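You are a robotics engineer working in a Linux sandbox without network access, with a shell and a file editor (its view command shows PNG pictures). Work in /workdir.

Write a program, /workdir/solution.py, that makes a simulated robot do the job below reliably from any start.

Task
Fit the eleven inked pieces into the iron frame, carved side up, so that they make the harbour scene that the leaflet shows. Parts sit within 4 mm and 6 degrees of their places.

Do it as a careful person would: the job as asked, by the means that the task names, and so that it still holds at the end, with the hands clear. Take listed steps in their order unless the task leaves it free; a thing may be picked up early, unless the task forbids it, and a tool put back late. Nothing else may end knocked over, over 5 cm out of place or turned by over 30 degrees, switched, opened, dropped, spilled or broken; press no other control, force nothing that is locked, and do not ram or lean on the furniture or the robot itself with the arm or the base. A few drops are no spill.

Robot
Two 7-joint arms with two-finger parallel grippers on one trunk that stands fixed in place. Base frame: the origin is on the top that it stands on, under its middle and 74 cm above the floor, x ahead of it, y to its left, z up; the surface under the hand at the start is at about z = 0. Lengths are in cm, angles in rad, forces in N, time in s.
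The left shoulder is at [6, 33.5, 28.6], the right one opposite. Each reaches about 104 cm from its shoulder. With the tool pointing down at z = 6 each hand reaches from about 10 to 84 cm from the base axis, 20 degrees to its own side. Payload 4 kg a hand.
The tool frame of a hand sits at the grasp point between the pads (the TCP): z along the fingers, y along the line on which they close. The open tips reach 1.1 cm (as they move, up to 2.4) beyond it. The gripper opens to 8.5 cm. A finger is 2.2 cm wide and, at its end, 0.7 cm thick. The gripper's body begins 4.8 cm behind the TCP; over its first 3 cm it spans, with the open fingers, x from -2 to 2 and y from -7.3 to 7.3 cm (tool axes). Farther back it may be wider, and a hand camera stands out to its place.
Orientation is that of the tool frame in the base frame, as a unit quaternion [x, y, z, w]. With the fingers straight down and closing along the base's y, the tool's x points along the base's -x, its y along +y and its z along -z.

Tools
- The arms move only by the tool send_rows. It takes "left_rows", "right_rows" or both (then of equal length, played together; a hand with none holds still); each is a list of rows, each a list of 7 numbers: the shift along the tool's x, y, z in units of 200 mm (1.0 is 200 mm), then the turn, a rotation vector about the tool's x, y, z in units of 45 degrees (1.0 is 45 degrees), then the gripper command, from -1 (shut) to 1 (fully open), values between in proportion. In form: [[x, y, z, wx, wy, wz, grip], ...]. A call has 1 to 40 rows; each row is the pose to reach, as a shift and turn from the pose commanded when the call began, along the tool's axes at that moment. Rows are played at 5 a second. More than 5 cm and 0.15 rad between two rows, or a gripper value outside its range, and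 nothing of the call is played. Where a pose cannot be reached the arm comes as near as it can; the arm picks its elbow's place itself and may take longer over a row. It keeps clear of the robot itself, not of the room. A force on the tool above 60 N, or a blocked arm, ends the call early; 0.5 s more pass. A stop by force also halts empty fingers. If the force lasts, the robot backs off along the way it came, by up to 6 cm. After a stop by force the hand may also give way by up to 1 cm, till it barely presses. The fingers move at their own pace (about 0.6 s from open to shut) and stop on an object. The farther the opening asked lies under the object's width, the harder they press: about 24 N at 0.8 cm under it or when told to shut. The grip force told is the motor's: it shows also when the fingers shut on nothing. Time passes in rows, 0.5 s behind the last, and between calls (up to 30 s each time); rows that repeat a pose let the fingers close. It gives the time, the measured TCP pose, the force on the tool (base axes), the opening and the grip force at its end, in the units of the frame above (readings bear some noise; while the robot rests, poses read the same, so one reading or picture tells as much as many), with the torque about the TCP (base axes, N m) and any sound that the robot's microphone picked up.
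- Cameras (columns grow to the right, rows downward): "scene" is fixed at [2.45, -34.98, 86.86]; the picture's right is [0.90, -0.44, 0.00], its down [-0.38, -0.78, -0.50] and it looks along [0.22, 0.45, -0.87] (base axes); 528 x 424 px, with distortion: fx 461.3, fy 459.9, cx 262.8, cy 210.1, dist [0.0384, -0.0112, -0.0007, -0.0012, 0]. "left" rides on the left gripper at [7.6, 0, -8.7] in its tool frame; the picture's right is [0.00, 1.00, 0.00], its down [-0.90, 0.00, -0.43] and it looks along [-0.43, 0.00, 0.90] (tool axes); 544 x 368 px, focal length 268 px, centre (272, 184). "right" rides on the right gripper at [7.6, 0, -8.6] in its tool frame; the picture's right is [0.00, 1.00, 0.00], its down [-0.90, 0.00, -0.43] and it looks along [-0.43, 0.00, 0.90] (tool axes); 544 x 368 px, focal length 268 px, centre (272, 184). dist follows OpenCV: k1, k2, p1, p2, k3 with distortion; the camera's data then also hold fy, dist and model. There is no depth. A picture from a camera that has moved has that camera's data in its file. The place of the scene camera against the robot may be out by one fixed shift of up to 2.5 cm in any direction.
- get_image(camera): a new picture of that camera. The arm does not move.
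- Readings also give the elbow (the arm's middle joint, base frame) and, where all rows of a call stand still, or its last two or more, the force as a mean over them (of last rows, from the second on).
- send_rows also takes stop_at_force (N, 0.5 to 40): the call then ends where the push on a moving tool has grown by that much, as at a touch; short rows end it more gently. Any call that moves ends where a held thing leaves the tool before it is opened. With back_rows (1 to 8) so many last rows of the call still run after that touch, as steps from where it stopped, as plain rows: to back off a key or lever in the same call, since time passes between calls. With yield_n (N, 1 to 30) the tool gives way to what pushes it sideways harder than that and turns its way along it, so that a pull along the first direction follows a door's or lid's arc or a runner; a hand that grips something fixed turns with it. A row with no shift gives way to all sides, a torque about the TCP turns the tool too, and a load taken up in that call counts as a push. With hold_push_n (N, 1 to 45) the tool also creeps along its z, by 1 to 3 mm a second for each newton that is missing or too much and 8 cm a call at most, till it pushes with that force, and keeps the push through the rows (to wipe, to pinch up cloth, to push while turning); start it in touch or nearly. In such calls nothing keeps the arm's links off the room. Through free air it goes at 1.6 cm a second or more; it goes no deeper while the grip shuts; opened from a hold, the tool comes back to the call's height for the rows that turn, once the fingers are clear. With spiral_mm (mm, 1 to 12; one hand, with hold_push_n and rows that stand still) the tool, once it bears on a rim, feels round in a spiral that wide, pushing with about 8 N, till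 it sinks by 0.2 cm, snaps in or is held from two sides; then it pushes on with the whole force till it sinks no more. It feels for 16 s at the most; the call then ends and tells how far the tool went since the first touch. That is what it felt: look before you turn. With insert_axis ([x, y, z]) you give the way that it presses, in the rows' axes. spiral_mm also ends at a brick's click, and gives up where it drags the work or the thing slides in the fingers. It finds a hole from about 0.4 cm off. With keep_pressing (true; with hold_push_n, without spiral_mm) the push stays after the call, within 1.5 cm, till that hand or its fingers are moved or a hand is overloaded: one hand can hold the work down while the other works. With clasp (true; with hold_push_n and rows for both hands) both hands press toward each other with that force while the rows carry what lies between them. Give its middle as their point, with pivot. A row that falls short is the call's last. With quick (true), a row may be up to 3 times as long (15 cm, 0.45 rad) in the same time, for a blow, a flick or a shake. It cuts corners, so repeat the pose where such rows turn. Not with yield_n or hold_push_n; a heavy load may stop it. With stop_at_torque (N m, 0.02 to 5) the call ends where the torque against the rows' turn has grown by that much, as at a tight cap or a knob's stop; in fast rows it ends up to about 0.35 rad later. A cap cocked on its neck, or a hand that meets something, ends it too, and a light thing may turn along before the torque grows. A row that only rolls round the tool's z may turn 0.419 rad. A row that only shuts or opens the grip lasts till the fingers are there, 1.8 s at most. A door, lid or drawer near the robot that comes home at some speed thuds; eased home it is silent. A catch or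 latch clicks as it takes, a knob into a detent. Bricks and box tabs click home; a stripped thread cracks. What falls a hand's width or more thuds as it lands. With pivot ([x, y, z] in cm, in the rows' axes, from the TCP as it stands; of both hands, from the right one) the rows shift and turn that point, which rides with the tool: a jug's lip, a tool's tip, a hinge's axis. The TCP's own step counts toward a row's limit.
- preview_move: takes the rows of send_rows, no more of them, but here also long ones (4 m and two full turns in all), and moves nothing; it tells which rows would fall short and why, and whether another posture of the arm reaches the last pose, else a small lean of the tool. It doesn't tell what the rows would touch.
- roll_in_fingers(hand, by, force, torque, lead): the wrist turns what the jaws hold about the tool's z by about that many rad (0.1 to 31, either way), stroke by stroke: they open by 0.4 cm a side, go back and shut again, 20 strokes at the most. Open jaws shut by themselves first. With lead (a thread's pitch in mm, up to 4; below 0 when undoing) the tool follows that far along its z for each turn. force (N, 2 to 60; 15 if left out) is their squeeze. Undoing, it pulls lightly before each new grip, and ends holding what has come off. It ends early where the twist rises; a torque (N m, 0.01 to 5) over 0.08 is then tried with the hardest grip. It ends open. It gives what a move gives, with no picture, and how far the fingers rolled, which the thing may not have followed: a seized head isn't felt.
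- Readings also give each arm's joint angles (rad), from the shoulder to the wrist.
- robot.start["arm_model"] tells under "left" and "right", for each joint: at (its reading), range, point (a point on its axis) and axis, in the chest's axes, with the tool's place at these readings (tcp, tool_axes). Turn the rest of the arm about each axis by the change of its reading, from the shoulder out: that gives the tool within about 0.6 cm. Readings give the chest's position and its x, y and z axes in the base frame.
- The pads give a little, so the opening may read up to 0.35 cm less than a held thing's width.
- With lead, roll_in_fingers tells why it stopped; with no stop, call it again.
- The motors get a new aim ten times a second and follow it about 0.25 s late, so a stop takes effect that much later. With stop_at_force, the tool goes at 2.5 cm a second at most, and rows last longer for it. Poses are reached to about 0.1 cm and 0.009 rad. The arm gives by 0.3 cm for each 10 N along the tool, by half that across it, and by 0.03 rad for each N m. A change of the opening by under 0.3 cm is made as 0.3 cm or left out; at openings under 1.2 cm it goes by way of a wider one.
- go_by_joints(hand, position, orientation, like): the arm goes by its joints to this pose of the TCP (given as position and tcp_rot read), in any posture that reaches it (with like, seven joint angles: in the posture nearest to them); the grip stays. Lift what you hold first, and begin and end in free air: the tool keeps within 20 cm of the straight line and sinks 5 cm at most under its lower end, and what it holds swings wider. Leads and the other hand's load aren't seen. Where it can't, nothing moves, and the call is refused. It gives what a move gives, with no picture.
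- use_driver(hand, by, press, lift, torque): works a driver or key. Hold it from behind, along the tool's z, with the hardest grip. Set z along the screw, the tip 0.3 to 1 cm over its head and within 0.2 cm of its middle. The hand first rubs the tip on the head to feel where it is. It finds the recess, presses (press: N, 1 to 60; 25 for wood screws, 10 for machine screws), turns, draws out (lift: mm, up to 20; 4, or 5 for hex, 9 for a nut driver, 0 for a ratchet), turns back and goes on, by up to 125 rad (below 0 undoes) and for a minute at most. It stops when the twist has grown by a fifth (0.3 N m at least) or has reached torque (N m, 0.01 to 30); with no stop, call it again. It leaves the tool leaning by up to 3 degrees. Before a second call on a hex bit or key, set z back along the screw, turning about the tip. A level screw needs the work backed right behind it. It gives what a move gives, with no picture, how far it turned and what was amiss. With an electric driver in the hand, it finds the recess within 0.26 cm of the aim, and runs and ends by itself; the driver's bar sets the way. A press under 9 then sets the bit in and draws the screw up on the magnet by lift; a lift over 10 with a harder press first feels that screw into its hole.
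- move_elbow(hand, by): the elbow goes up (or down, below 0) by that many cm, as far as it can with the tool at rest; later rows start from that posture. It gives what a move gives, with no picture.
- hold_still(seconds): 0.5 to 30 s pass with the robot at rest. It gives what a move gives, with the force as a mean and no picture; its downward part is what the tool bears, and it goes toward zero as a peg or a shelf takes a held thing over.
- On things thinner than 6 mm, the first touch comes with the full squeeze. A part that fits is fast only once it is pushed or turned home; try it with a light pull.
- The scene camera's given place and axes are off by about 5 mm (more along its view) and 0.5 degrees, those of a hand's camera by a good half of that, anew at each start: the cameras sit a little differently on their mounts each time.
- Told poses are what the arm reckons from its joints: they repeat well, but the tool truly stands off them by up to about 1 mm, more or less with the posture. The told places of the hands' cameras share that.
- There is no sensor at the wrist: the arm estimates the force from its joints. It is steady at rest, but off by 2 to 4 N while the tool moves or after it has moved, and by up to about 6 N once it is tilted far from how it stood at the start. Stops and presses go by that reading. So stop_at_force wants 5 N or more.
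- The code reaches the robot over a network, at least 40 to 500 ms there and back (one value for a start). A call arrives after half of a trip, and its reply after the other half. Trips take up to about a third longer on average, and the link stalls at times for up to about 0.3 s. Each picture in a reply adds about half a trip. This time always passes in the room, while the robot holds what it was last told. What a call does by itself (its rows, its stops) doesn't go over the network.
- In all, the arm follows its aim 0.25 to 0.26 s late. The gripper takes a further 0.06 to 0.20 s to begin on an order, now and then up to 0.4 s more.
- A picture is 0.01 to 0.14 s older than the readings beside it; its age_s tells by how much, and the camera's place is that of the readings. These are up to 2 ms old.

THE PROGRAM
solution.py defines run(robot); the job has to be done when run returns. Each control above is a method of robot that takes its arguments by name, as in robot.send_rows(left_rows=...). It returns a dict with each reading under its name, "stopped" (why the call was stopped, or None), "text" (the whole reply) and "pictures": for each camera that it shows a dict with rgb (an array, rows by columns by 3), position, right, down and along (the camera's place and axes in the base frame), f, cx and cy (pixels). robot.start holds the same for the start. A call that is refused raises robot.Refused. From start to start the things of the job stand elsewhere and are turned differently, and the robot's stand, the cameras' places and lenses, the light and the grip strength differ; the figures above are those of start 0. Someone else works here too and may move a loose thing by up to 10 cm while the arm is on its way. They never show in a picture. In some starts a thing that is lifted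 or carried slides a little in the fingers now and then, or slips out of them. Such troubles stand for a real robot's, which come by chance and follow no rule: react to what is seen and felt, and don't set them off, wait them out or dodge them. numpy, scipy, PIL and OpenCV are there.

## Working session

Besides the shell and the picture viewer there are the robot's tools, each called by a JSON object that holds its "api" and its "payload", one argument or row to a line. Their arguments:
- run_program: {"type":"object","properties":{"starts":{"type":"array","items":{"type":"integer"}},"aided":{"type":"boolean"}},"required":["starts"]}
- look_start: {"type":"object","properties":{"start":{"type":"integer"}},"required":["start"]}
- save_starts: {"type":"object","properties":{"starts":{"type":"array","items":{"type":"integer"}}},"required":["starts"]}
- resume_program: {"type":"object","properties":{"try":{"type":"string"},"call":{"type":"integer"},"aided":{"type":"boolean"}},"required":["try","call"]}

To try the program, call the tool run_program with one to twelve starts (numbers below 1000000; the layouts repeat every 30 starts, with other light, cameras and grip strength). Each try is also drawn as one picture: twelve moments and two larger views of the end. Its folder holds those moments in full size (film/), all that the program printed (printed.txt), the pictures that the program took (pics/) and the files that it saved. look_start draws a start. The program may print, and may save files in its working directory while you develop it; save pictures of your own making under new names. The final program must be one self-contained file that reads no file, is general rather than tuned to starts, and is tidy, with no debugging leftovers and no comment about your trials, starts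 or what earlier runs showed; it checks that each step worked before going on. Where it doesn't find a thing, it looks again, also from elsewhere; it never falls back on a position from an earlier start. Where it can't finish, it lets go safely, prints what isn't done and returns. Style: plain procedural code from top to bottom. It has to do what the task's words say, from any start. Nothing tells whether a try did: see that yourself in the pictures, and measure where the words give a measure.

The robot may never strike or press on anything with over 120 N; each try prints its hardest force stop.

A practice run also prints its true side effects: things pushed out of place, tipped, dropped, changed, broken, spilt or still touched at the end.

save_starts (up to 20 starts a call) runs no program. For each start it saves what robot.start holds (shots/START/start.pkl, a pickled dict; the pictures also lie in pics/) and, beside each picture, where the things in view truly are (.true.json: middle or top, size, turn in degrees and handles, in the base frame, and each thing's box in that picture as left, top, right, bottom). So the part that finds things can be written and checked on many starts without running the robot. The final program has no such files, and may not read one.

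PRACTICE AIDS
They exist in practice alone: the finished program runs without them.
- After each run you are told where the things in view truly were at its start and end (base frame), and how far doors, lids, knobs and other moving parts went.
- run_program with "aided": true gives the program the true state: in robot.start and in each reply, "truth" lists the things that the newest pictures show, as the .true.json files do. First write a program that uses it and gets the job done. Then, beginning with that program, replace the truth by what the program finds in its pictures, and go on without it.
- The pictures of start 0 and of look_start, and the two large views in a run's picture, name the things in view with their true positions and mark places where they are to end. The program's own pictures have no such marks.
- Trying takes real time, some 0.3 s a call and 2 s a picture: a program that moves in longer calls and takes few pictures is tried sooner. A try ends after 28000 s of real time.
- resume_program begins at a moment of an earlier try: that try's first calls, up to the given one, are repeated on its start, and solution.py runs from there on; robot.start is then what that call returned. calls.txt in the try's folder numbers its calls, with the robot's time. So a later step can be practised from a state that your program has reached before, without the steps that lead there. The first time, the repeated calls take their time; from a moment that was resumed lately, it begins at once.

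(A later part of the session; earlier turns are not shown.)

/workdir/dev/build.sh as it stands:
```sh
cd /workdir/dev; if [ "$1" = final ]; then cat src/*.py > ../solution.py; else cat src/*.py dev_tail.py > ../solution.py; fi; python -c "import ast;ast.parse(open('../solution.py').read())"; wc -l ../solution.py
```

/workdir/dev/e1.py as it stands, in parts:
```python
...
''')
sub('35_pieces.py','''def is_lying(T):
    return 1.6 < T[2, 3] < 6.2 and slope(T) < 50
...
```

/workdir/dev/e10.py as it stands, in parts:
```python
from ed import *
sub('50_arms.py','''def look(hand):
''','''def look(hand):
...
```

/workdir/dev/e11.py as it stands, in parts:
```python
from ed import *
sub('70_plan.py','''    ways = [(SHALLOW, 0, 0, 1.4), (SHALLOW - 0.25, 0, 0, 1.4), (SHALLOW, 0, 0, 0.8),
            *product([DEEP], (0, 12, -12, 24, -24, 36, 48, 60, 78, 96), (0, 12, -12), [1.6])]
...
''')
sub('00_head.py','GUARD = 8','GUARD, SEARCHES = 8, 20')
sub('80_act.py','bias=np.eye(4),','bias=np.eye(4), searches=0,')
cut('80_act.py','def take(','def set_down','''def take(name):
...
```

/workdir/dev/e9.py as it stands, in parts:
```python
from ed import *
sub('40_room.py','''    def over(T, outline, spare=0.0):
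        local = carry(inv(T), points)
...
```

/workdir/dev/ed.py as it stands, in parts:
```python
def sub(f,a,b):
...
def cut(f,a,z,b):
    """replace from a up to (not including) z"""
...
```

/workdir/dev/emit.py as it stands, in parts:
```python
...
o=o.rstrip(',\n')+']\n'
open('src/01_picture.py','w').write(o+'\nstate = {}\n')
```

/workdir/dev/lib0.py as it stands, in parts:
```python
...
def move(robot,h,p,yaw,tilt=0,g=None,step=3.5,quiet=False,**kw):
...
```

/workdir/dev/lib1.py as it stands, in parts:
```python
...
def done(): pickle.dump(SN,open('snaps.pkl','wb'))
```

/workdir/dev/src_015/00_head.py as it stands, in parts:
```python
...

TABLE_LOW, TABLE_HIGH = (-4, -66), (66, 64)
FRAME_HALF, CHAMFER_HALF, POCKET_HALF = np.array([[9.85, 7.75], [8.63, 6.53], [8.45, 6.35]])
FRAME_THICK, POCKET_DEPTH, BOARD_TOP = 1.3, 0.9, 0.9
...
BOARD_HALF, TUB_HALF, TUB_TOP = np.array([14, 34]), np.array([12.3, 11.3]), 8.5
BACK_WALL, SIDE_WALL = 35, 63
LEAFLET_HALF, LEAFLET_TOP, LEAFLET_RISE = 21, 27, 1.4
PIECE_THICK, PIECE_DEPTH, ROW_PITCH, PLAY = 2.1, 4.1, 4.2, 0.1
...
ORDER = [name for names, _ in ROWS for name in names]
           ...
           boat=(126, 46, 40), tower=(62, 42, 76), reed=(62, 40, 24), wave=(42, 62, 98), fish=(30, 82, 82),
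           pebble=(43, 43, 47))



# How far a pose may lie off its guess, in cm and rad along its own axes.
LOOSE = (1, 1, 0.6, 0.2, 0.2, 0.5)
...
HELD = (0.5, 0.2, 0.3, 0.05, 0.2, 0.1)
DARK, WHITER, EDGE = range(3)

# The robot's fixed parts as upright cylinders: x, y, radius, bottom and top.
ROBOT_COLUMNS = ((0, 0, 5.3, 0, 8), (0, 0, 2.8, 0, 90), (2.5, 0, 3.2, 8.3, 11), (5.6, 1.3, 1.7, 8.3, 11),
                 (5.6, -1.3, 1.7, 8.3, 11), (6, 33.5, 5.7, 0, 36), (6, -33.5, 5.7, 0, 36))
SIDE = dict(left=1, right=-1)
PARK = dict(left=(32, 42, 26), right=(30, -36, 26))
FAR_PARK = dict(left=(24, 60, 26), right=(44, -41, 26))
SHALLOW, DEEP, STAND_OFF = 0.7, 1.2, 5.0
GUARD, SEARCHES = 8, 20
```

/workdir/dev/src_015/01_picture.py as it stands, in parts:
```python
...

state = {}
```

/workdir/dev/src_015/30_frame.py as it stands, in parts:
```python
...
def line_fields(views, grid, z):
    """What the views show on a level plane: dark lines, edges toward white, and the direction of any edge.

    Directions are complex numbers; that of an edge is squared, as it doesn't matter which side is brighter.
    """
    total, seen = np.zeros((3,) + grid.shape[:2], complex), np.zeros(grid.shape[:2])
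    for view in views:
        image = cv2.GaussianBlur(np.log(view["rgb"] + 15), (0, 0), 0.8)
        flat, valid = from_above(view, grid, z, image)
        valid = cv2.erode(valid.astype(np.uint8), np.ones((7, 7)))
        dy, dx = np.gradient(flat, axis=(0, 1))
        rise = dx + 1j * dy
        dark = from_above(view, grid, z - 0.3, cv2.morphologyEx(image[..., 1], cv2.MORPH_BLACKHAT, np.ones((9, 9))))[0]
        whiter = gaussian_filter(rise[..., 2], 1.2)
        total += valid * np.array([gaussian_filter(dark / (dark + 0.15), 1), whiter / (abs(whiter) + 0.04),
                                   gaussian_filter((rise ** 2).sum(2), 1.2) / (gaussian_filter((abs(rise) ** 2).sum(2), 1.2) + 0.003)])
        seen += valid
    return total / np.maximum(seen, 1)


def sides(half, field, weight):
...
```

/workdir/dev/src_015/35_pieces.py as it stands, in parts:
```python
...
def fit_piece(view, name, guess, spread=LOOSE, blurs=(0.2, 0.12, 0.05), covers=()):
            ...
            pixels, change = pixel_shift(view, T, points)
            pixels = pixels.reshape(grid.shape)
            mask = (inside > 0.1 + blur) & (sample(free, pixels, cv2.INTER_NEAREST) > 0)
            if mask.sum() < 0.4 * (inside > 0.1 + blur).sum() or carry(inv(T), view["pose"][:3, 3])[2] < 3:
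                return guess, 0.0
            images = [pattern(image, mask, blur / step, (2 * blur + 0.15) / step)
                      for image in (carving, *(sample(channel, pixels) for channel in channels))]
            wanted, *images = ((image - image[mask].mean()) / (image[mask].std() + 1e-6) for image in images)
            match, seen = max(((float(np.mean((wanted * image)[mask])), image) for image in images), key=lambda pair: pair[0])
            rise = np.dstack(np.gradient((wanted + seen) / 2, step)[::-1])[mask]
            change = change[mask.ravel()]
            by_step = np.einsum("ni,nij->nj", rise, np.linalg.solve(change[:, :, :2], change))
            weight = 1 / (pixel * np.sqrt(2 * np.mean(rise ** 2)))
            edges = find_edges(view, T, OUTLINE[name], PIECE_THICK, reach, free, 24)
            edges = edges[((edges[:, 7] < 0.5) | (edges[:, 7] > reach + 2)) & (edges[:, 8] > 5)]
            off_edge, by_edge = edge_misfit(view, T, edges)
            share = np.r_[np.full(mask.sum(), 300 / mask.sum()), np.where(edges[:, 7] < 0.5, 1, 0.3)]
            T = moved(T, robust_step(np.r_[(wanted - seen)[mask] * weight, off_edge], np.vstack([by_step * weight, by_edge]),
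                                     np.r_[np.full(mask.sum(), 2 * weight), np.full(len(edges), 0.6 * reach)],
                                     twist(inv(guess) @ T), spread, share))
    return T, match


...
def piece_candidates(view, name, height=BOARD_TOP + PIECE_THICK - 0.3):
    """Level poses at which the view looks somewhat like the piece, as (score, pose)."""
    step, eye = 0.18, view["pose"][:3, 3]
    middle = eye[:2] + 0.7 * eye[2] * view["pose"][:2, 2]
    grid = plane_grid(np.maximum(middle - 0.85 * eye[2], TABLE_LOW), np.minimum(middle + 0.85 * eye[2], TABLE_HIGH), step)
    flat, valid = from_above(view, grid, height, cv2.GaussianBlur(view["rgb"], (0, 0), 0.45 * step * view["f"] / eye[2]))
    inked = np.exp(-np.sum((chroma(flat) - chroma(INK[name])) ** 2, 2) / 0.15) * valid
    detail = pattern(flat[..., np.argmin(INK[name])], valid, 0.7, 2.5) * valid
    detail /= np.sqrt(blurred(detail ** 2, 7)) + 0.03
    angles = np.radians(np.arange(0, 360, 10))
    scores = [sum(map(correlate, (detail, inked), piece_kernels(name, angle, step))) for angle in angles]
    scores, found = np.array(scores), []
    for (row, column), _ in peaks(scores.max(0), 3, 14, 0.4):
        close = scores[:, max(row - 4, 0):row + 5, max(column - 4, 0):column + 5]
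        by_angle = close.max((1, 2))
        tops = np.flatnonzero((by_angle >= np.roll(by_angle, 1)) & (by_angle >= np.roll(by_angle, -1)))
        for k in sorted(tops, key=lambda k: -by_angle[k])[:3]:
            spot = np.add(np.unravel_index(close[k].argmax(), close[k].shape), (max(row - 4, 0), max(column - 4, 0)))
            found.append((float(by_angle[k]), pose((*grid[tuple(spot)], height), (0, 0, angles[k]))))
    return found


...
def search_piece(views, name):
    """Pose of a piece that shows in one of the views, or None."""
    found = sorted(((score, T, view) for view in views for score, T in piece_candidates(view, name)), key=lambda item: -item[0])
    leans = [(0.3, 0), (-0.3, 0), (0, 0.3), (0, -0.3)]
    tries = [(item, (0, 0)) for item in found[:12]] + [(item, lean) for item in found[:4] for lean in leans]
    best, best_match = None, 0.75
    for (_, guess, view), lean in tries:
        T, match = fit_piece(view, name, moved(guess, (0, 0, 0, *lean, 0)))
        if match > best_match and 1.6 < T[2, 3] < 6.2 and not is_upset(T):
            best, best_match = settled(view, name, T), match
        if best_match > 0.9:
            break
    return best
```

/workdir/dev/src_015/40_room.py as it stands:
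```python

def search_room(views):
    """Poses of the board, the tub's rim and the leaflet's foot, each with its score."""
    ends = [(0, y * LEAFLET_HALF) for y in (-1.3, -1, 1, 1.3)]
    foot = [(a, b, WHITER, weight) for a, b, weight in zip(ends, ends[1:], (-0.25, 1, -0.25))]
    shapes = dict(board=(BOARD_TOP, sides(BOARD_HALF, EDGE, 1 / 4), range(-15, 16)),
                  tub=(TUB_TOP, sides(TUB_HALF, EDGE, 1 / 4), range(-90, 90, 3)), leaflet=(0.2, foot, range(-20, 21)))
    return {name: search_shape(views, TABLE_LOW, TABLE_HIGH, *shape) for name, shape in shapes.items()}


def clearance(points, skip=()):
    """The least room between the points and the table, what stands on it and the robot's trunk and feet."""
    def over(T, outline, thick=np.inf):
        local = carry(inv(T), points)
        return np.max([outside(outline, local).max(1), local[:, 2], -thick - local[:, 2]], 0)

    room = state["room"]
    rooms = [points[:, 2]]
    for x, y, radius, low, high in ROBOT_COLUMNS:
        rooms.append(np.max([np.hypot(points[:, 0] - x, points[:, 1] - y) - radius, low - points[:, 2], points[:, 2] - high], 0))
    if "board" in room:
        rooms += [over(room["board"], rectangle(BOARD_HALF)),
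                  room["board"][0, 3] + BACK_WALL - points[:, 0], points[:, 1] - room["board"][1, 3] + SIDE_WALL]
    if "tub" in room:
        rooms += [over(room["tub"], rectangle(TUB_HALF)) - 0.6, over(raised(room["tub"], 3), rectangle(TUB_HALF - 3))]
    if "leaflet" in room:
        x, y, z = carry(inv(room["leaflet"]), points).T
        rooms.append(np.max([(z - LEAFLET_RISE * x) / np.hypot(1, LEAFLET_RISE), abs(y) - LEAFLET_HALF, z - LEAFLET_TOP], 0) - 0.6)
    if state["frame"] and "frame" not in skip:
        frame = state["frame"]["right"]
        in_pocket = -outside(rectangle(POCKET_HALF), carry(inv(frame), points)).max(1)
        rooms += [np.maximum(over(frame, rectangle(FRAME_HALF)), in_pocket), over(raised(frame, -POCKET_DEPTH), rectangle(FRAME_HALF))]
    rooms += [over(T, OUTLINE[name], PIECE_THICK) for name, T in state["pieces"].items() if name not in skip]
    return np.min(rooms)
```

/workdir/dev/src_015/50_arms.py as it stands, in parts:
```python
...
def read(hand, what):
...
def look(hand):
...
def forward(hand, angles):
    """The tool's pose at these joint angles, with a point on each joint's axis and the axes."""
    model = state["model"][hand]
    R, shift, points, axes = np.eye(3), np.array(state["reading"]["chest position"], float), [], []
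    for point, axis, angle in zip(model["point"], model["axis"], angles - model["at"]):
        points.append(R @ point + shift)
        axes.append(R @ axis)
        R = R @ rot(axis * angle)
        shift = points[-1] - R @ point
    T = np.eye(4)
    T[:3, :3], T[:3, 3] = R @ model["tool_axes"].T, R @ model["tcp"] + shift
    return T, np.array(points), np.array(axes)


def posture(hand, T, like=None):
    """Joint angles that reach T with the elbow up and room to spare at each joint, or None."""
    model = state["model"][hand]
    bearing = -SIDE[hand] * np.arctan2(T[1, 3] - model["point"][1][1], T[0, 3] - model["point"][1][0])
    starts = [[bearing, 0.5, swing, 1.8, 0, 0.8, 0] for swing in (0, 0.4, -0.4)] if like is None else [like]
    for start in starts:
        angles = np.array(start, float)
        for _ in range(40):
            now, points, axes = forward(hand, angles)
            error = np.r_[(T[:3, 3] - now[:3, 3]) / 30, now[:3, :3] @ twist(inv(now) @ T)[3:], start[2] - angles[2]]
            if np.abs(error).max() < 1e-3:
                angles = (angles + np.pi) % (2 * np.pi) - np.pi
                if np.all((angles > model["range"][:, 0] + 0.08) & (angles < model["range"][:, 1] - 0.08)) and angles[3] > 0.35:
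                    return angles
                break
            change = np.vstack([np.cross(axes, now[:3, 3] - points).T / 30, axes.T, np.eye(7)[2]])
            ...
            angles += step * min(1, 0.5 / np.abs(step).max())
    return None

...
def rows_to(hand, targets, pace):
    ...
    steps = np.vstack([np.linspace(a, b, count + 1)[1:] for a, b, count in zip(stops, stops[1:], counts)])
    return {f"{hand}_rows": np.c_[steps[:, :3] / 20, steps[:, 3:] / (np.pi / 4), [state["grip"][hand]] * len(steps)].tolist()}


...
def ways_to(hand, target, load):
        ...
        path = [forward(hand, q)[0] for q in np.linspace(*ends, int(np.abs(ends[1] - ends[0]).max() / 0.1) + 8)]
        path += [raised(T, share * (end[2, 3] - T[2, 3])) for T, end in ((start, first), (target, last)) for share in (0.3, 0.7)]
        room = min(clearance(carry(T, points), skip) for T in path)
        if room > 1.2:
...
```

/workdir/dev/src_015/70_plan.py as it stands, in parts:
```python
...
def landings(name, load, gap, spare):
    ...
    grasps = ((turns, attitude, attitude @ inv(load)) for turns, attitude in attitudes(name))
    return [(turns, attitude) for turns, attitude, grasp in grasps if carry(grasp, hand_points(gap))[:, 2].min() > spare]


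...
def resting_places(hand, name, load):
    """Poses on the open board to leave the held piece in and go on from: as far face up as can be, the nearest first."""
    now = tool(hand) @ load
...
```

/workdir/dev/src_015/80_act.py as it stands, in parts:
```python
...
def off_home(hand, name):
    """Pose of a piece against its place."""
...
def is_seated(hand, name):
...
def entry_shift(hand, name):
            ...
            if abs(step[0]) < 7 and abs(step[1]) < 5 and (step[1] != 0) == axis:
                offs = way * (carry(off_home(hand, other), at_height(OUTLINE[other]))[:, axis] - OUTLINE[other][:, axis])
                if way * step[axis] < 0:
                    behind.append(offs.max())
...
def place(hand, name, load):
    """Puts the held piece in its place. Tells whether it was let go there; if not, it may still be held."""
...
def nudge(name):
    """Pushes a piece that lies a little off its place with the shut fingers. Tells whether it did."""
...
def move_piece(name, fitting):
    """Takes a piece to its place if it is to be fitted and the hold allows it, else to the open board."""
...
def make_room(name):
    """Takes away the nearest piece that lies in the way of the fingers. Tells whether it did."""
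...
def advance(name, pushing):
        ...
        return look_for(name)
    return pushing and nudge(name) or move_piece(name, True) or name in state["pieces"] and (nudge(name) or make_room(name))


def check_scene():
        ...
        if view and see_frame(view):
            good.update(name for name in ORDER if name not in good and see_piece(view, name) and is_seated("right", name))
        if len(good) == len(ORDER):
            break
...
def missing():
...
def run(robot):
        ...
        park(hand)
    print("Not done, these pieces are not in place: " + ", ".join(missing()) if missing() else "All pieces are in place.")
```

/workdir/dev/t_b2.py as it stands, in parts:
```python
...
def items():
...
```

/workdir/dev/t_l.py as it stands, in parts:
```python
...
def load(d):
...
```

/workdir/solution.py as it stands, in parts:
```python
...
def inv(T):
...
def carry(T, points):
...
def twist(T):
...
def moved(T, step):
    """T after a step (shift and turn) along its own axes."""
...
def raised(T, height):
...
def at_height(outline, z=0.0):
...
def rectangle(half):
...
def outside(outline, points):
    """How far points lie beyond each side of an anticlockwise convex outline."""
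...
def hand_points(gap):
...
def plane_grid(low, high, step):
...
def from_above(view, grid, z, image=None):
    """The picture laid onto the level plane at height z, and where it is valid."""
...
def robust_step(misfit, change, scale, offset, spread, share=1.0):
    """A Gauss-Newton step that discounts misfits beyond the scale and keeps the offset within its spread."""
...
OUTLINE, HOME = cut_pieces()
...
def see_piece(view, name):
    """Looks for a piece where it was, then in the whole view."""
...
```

```bash
cd /workdir/dev; cat > e12.py <<'E'
from ed import *
import glob,re
sub('30_frame.py', """        total += valid * np.array([gaussian_filter(dark / (dark + 0.15), 1), whiter / (abs(whiter) + 0.04),
                                   gaussian_filter((rise ** 2).sum(2), 1.2) / (gaussian_filter((abs(rise) ** 2).sum(2), 1.2) + 0.003)])
""", """        edge = gaussian_filter((rise ** 2).sum(2), 1.2) / (gaussian_filter((abs(rise) ** 2).sum(2), 1.2) + 0.003)
        total += valid * np.array([gaussian_filter(dark / (dark + 0.15), 1), whiter / (abs(whiter) + 0.04), edge])
""")
sub('35_pieces.py', """            match, seen = max(((float(np.mean((wanted * image)[mask])), image) for image in images), key=lambda pair: pair[0])
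""", """            matches = [float(np.mean((wanted * image)[mask])) for image in images]
            match, seen = max(matches), images[np.argmax(matches)]
""")
sub('35_pieces.py', """            T = moved(T, robust_step(np.r_[(wanted - seen)[mask] * weight, off_edge], np.vstack([by_step * weight, by_edge]),
                                     np.r_[np.full(mask.sum(), 2 * weight), np.full(len(edges), 0.6 * reach)],
                                     twist(inv(guess) @ T), spread, share))
""", """            scale = np.r_[np.full(mask.sum(), 2 * weight), np.full(len(edges), 0.6 * reach)]
            misfit, change = np.r_[(wanted - seen)[mask] * weight, off_edge], np.vstack([by_step * weight, by_edge])
            T = moved(T, robust_step(misfit, change, scale, twist(inv(guess) @ T), spread, share))
""")
sub('35_pieces.py', """    middle = eye[:2] + 0.7 * eye[2] * view["pose"][:2, 2]
    grid = plane_grid(np.maximum(middle - 0.85 * eye[2], TABLE_LOW), np.minimum(middle + 0.85 * eye[2], TABLE_HIGH), step)
    flat, valid = from_above(view, grid, height, cv2.GaussianBlur(view["rgb"], (0, 0), 0.45 * step * view["f"] / eye[2]))
""", """    middle, reach = eye[:2] + 0.7 * eye[2] * view["pose"][:2, 2], 0.85 * eye[2]
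    grid = plane_grid(np.maximum(middle - reach, TABLE_LOW), np.minimum(middle + reach, TABLE_HIGH), step)
    smooth = cv2.GaussianBlur(view["rgb"], (0, 0), 0.45 * step * view["f"] / eye[2])
    flat, valid = from_above(view, grid, height, smooth)
""")
sub('35_pieces.py', """    found = sorted(((score, T, view) for view in views for score, T in piece_candidates(view, name)), key=lambda item: -item[0])
""", """    found = [(score, T, view) for view in views for score, T in piece_candidates(view, name)]
    found.sort(key=lambda item: -item[0])
""")
cut('40_room.py', 'def clearance', None, '''def clearance(points, skip=()):
    """The least room between the points and the table, what stands on it and the robot's trunk and feet."""
    def over(T, outline, thick=np.inf):
        local = carry(inv(T), points)
        return np.max([outside(outline, local).max(1), local[:, 2], -thick - local[:, 2]], 0)

    room, (x, y, z) = state["room"], points.T
    rooms = [z]
    for column_x, column_y, radius, low, high in ROBOT_COLUMNS:
        rooms.append(np.max([np.hypot(x - column_x, y - column_y) - radius, low - z, z - high], 0))
    if "board" in room:
        board = room["board"]
        rooms += [over(board, rectangle(BOARD_HALF)), board[0, 3] + BACK_WALL - x, y - board[1, 3] + SIDE_WALL]
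    if "tub" in room:
        tub = room["tub"]
        rooms += [over(tub, rectangle(TUB_HALF)) - 0.6, over(raised(tub, 3), rectangle(TUB_HALF - 3))]
    if "leaflet" in room:
        behind, along, up = carry(inv(room["leaflet"]), points).T
        in_front = (up - LEAFLET_RISE * behind) / np.hypot(1, LEAFLET_RISE)
        rooms.append(np.max([in_front, abs(along) - LEAFLET_HALF, up - LEAFLET_TOP], 0) - 0.6)
    if state["frame"] and "frame" not in skip:
        frame, outline = state["frame"]["right"], rectangle(FRAME_HALF)
        in_pocket = -outside(rectangle(POCKET_HALF), carry(inv(frame), points)).max(1)
        rooms += [np.maximum(over(frame, outline), in_pocket), over(raised(frame, -POCKET_DEPTH), outline)]
    rooms += [over(T, OUTLINE[name], PIECE_THICK) for name, T in state["pieces"].items() if name not in skip]
    return np.min(rooms)
''')
sub('50_arms.py', """                if np.all((angles > model["range"][:, 0] + 0.08) & (angles < model["range"][:, 1] - 0.08)) and angles[3] > 0.35:
""", """                if np.all((angles > low + 0.08) & (angles < high - 0.08)) and angles[3] > 0.35:
""")
sub('50_arms.py', """    model = state["model"][hand]
    bearing = -SIDE[hand] * np.arctan2(T[1, 3] - model["point"][1][1], T[0, 3] - model["point"][1][0])
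""", """    shoulder, (low, high) = state["model"][hand]["point"][1], state["model"][hand]["range"].T
    bearing = -SIDE[hand] * np.arctan2(T[1, 3] - shoulder[1], T[0, 3] - shoulder[0])
""")
sub('50_arms.py', """    return {f"{hand}_rows": np.c_[steps[:, :3] / 20, steps[:, 3:] / (np.pi / 4), [state["grip"][hand]] * len(steps)].tolist()}
""", """    rows = np.c_[steps[:, :3] / 20, steps[:, 3:] / (np.pi / 4), np.full(len(steps), state["grip"][hand])]
    return {f"{hand}_rows": rows.tolist()}
""")
sub('50_arms.py', """        path += [raised(T, share * (end[2, 3] - T[2, 3])) for T, end in ((start, first), (target, last)) for share in (0.3, 0.7)]
""", """        path += [T + share * (end - T) for T, end in ((start, first), (target, last)) for share in (0.3, 0.7)]
""")
sub('70_plan.py', """    return [(turns, attitude) for turns, attitude, grasp in grasps if carry(grasp, hand_points(gap))[:, 2].min() > spare]
""", """    return [(turns, T) for turns, T, grasp in grasps if carry(grasp, hand_points(gap))[:, 2].min() > spare]
""")
sub('70_plan.py', "Poses on the open board to leave the held piece in and go on from: as far face up as can be, the nearest first.", "Poses on the open board to leave the held piece in: as far face up as can be, the nearest first.")
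sub('80_act.py', """                offs = way * (carry(off_home(hand, other), at_height(OUTLINE[other]))[:, axis] - OUTLINE[other][:, axis])
""", """                corners = at_height(OUTLINE[other])
                offs = way * (carry(off_home(hand, other), corners) - corners)[:, axis]
""")
sub('80_act.py', """    return pushing and nudge(name) or move_piece(name, True) or name in state["pieces"] and (nudge(name) or make_room(name))
""", """    if pushing and nudge(name) or move_piece(name, True):
        return True
    return name in state["pieces"] and (nudge(name) or make_room(name))
""")
sub('80_act.py', """            good.update(name for name in ORDER if name not in good and see_piece(view, name) and is_seated("right", name))
""", """            unsure = [name for name in ORDER if name not in good]
            good.update(name for name in unsure if see_piece(view, name) and is_seated("right", name))
""")
sub('80_act.py', """    print("Not done, these pieces are not in place: " + ", ".join(missing()) if missing() else "All pieces are in place.")
""", """    if missing():
        print("Not done. These pieces are not in place:", ", ".join(missing()))
    else:
        print("All pieces are in place.")
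""")
sub('01_picture.py', "state = {}", """# What is known as the job goes on: readings, commanded poses, camera corrections and where things were seen.
state = {}""")
sub('00_head.py', """TABLE_LOW, TABLE_HIGH""", """# Sizes of the table, of the things on it and of the pieces.
TABLE_LOW, TABLE_HIGH""")
sub('00_head.py', """43, 47))



# How""", """43, 47))

# How""")
sub('00_head.py', """DARK, WHITER, EDGE = range(3)
""", """
# The kinds of line that things are found by.
DARK, WHITER, EDGE = range(3)
""")
sub('00_head.py', """SIDE = dict(left=1, right=-1)
""", """
# Where the hands wait.
SIDE = dict(left=1, right=-1)
""")
sub('00_head.py', """SHALLOW, DEEP, STAND_OFF = 0.7, 1.2, 5.0
GUARD, SEARCHES = 8, 20
""", """
SHALLOW, DEEP = 0.7, 1.2  # How far the fingertips reach down a piece's sides.
STAND_OFF = 5.0  # From how far behind a grasp the hand has a last look.
GUARD = 8  # The force in N that stops a careful move.
SEARCHES = 20  # How often the whole table is searched at the most.
""")
sub('40_room.py', "def search_room", "# ---------------------------------------------------------------- the room\n\ndef search_room")
for f in sorted(glob.glob('src/*.py')):
    s=open(f).read().strip('\n')+'\n'
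    if '00_' not in f: s=('\n' if '01_' in f else '\n\n')+s
    open(f,'w').write(s)
E
python e12.py; sh build.sh final; awk 'length>120{print FNR": "length}' ../solution.py; python undef.py ../solution.py | grep -v local; python - <<'E'
import re
s=open('../solution.py').read()
print(len(re.findall(r'\n\n\n\n',s)), [m.group(0) for m in re.finditer(r'[^\n]\n\n?def ',s)][:20])
E
sed -n 1,62p ../solution.py
```

```text
1513 ../solution.py
undefined set()
unused {'_', 'run'}
0 ['y\n\ndef ', 'e\ndef ', 's\n\ndef ', 's\n\ndef ', 't\n\ndef ', 's\n\ndef ', ')\ndef ', 'e\ndef ', 'e\ndef ', 'm\n\ndef ', 's\n\ndef ', 'd\n\ndef ', 's\n\ndef ', 'e\ndef ', 'e\n\ndef ', 'b\n\ndef ']
"""Fits the eleven inked pieces of the harbour scene into the iron frame.

Lengths are in cm. Poses are 4 x 4 matrices in the base frame. The pose of a piece lies in the middle of
its carved face and that of the frame in the middle of its rim, both with x along the rows, y toward the
top of the scene and z up.
"""
from functools import lru_cache
from itertools import combinations, islice, product

import cv2
import numpy as np
from scipy.ndimage import gaussian_filter
from scipy.spatial.transform import Rotation

# Sizes of the table, of the things on it and of the pieces.
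TABLE_LOW, TABLE_HIGH = (-4, -66), (66, 64)
FRAME_HALF, CHAMFER_HALF, POCKET_HALF = np.array([[9.85, 7.75], [8.63, 6.53], [8.45, 6.35]])
FRAME_THICK, POCKET_DEPTH, BOARD_TOP = 1.3, 0.9, 0.9
RIM_TOP = BOARD_TOP + FRAME_THICK
BOARD_HALF, TUB_HALF, TUB_TOP = np.array([14, 34]), np.array([12.3, 11.3]), 8.5
BACK_WALL, SIDE_WALL = 35, 63
LEAFLET_HALF, LEAFLET_TOP, LEAFLET_RISE = 21, 27, 1.4
PIECE_THICK, PIECE_DEPTH, ROW_PITCH, PLAY = 2.1, 4.1, 4.2, 0.1

# The leaflet's rows from the top, in the order of its steps, and the cuts between pieces (x at top, x at bottom).
ROWS = [(("cloud", "gull", "sun", "ray"), ((-4.5, -3.7), (0.2, -0.4), (3.7, 4.9))),
        (("hill", "boat", "tower"), ((-2.4, -3.4), (2.4, 3.4))),
        (("reed", "wave", "fish", "pebble"), ((-3.7, -4.8), (-0.5, 0.4), (4.7, 3.8)))]
ORDER = [name for names, _ in ROWS for name in names]

# Colour of each ink, as red, green and blue.
INK = dict(cloud=(53, 89, 117), gull=(127, 73, 83), sun=(115, 64, 30), ray=(157, 127, 40), hill=(42, 81, 42),
           boat=(126, 46, 40), tower=(62, 42, 76), reed=(62, 40, 24), wave=(42, 62, 98), fish=(30, 82, 82),
           pebble=(43, 43, 47))

# How far a pose may lie off its guess, in cm and rad along its own axes.
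LOOSE = (1, 1, 0.6, 0.2, 0.2, 0.5)
FLAT = (0.5, 0.5, 0.001, 0.0001, 0.0001, 0.1)
HELD = (0.5, 0.2, 0.3, 0.05, 0.2, 0.1)

# The kinds of line that things are found by.
DARK, WHITER, EDGE = range(3)

# The robot's fixed parts as upright cylinders: x, y, radius, bottom and top.
ROBOT_COLUMNS = ((0, 0, 5.3, 0, 8), (0, 0, 2.8, 0, 90), (2.5, 0, 3.2, 8.3, 11), (5.6, 1.3, 1.7, 8.3, 11),
                 (5.6, -1.3, 1.7, 8.3, 11), (6, 33.5, 5.7, 0, 36), (6, -33.5, 5.7, 0, 36))

# Where the hands wait.
SIDE = dict(left=1, right=-1)
PARK = dict(left=(32, 42, 26), right=(30, -36, 26))
FAR_PARK = dict(left=(24, 60, 26), right=(44, -41, 26))

SHALLOW, DEEP = 0.7, 1.2  # How far the fingertips reach down a piece's sides.
STAND_OFF = 5.0  # From how far behind a grasp the hand has a last look.
GUARD = 8  # The force in N that stops a careful move.
SEARCHES = 20  # How often the whole table is searched at the most.

# The carved picture, drawn in this order: waves (a crest), ovals (middle, half axes), the sun's short rays
# (middle, from, to), lines and patches (corners). "ink" marks are left standing.
WAVE_HEIGHT, WAVE_LENGTH = 0.173, 2.132
PICTURE = [
    ("wave", [(-0.59, -1.72), (-2.03, -2.59), (-1.37, -3.3), (-2.81, -4.11), (-2.14, -4.92), (-1.45, -5.72)]),
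```

```bash
cd /workdir; python - <<'E'
import pickle,glob
from collections import Counter
c=Counter()
fs=[]
for f in sorted(glob.glob('shots/*/start.pkl')):
    s=pickle.load(open(f,'rb'))
    for h in ('left','right'):
        p=s['pictures'][h]; c[(h,tuple(sorted(p)),p['rgb'].shape)]+=1; fs.append(round(p['f']))
print(c, min(fs), max(fs))
E
cd dev; sh build.sh
```

```text
Counter({('left', ('age_s', 'along', 'cx', 'cy', 'down', 'f', 'position', 'rgb', 'right'), (368, 544, 3)): 32, ('right', ('age_s', 'along', 'cx', 'cy', 'down', 'f', 'position', 'rgb', 'right'), (368, 544, 3)): 32}) 268 268
1602 ../solution.py
```

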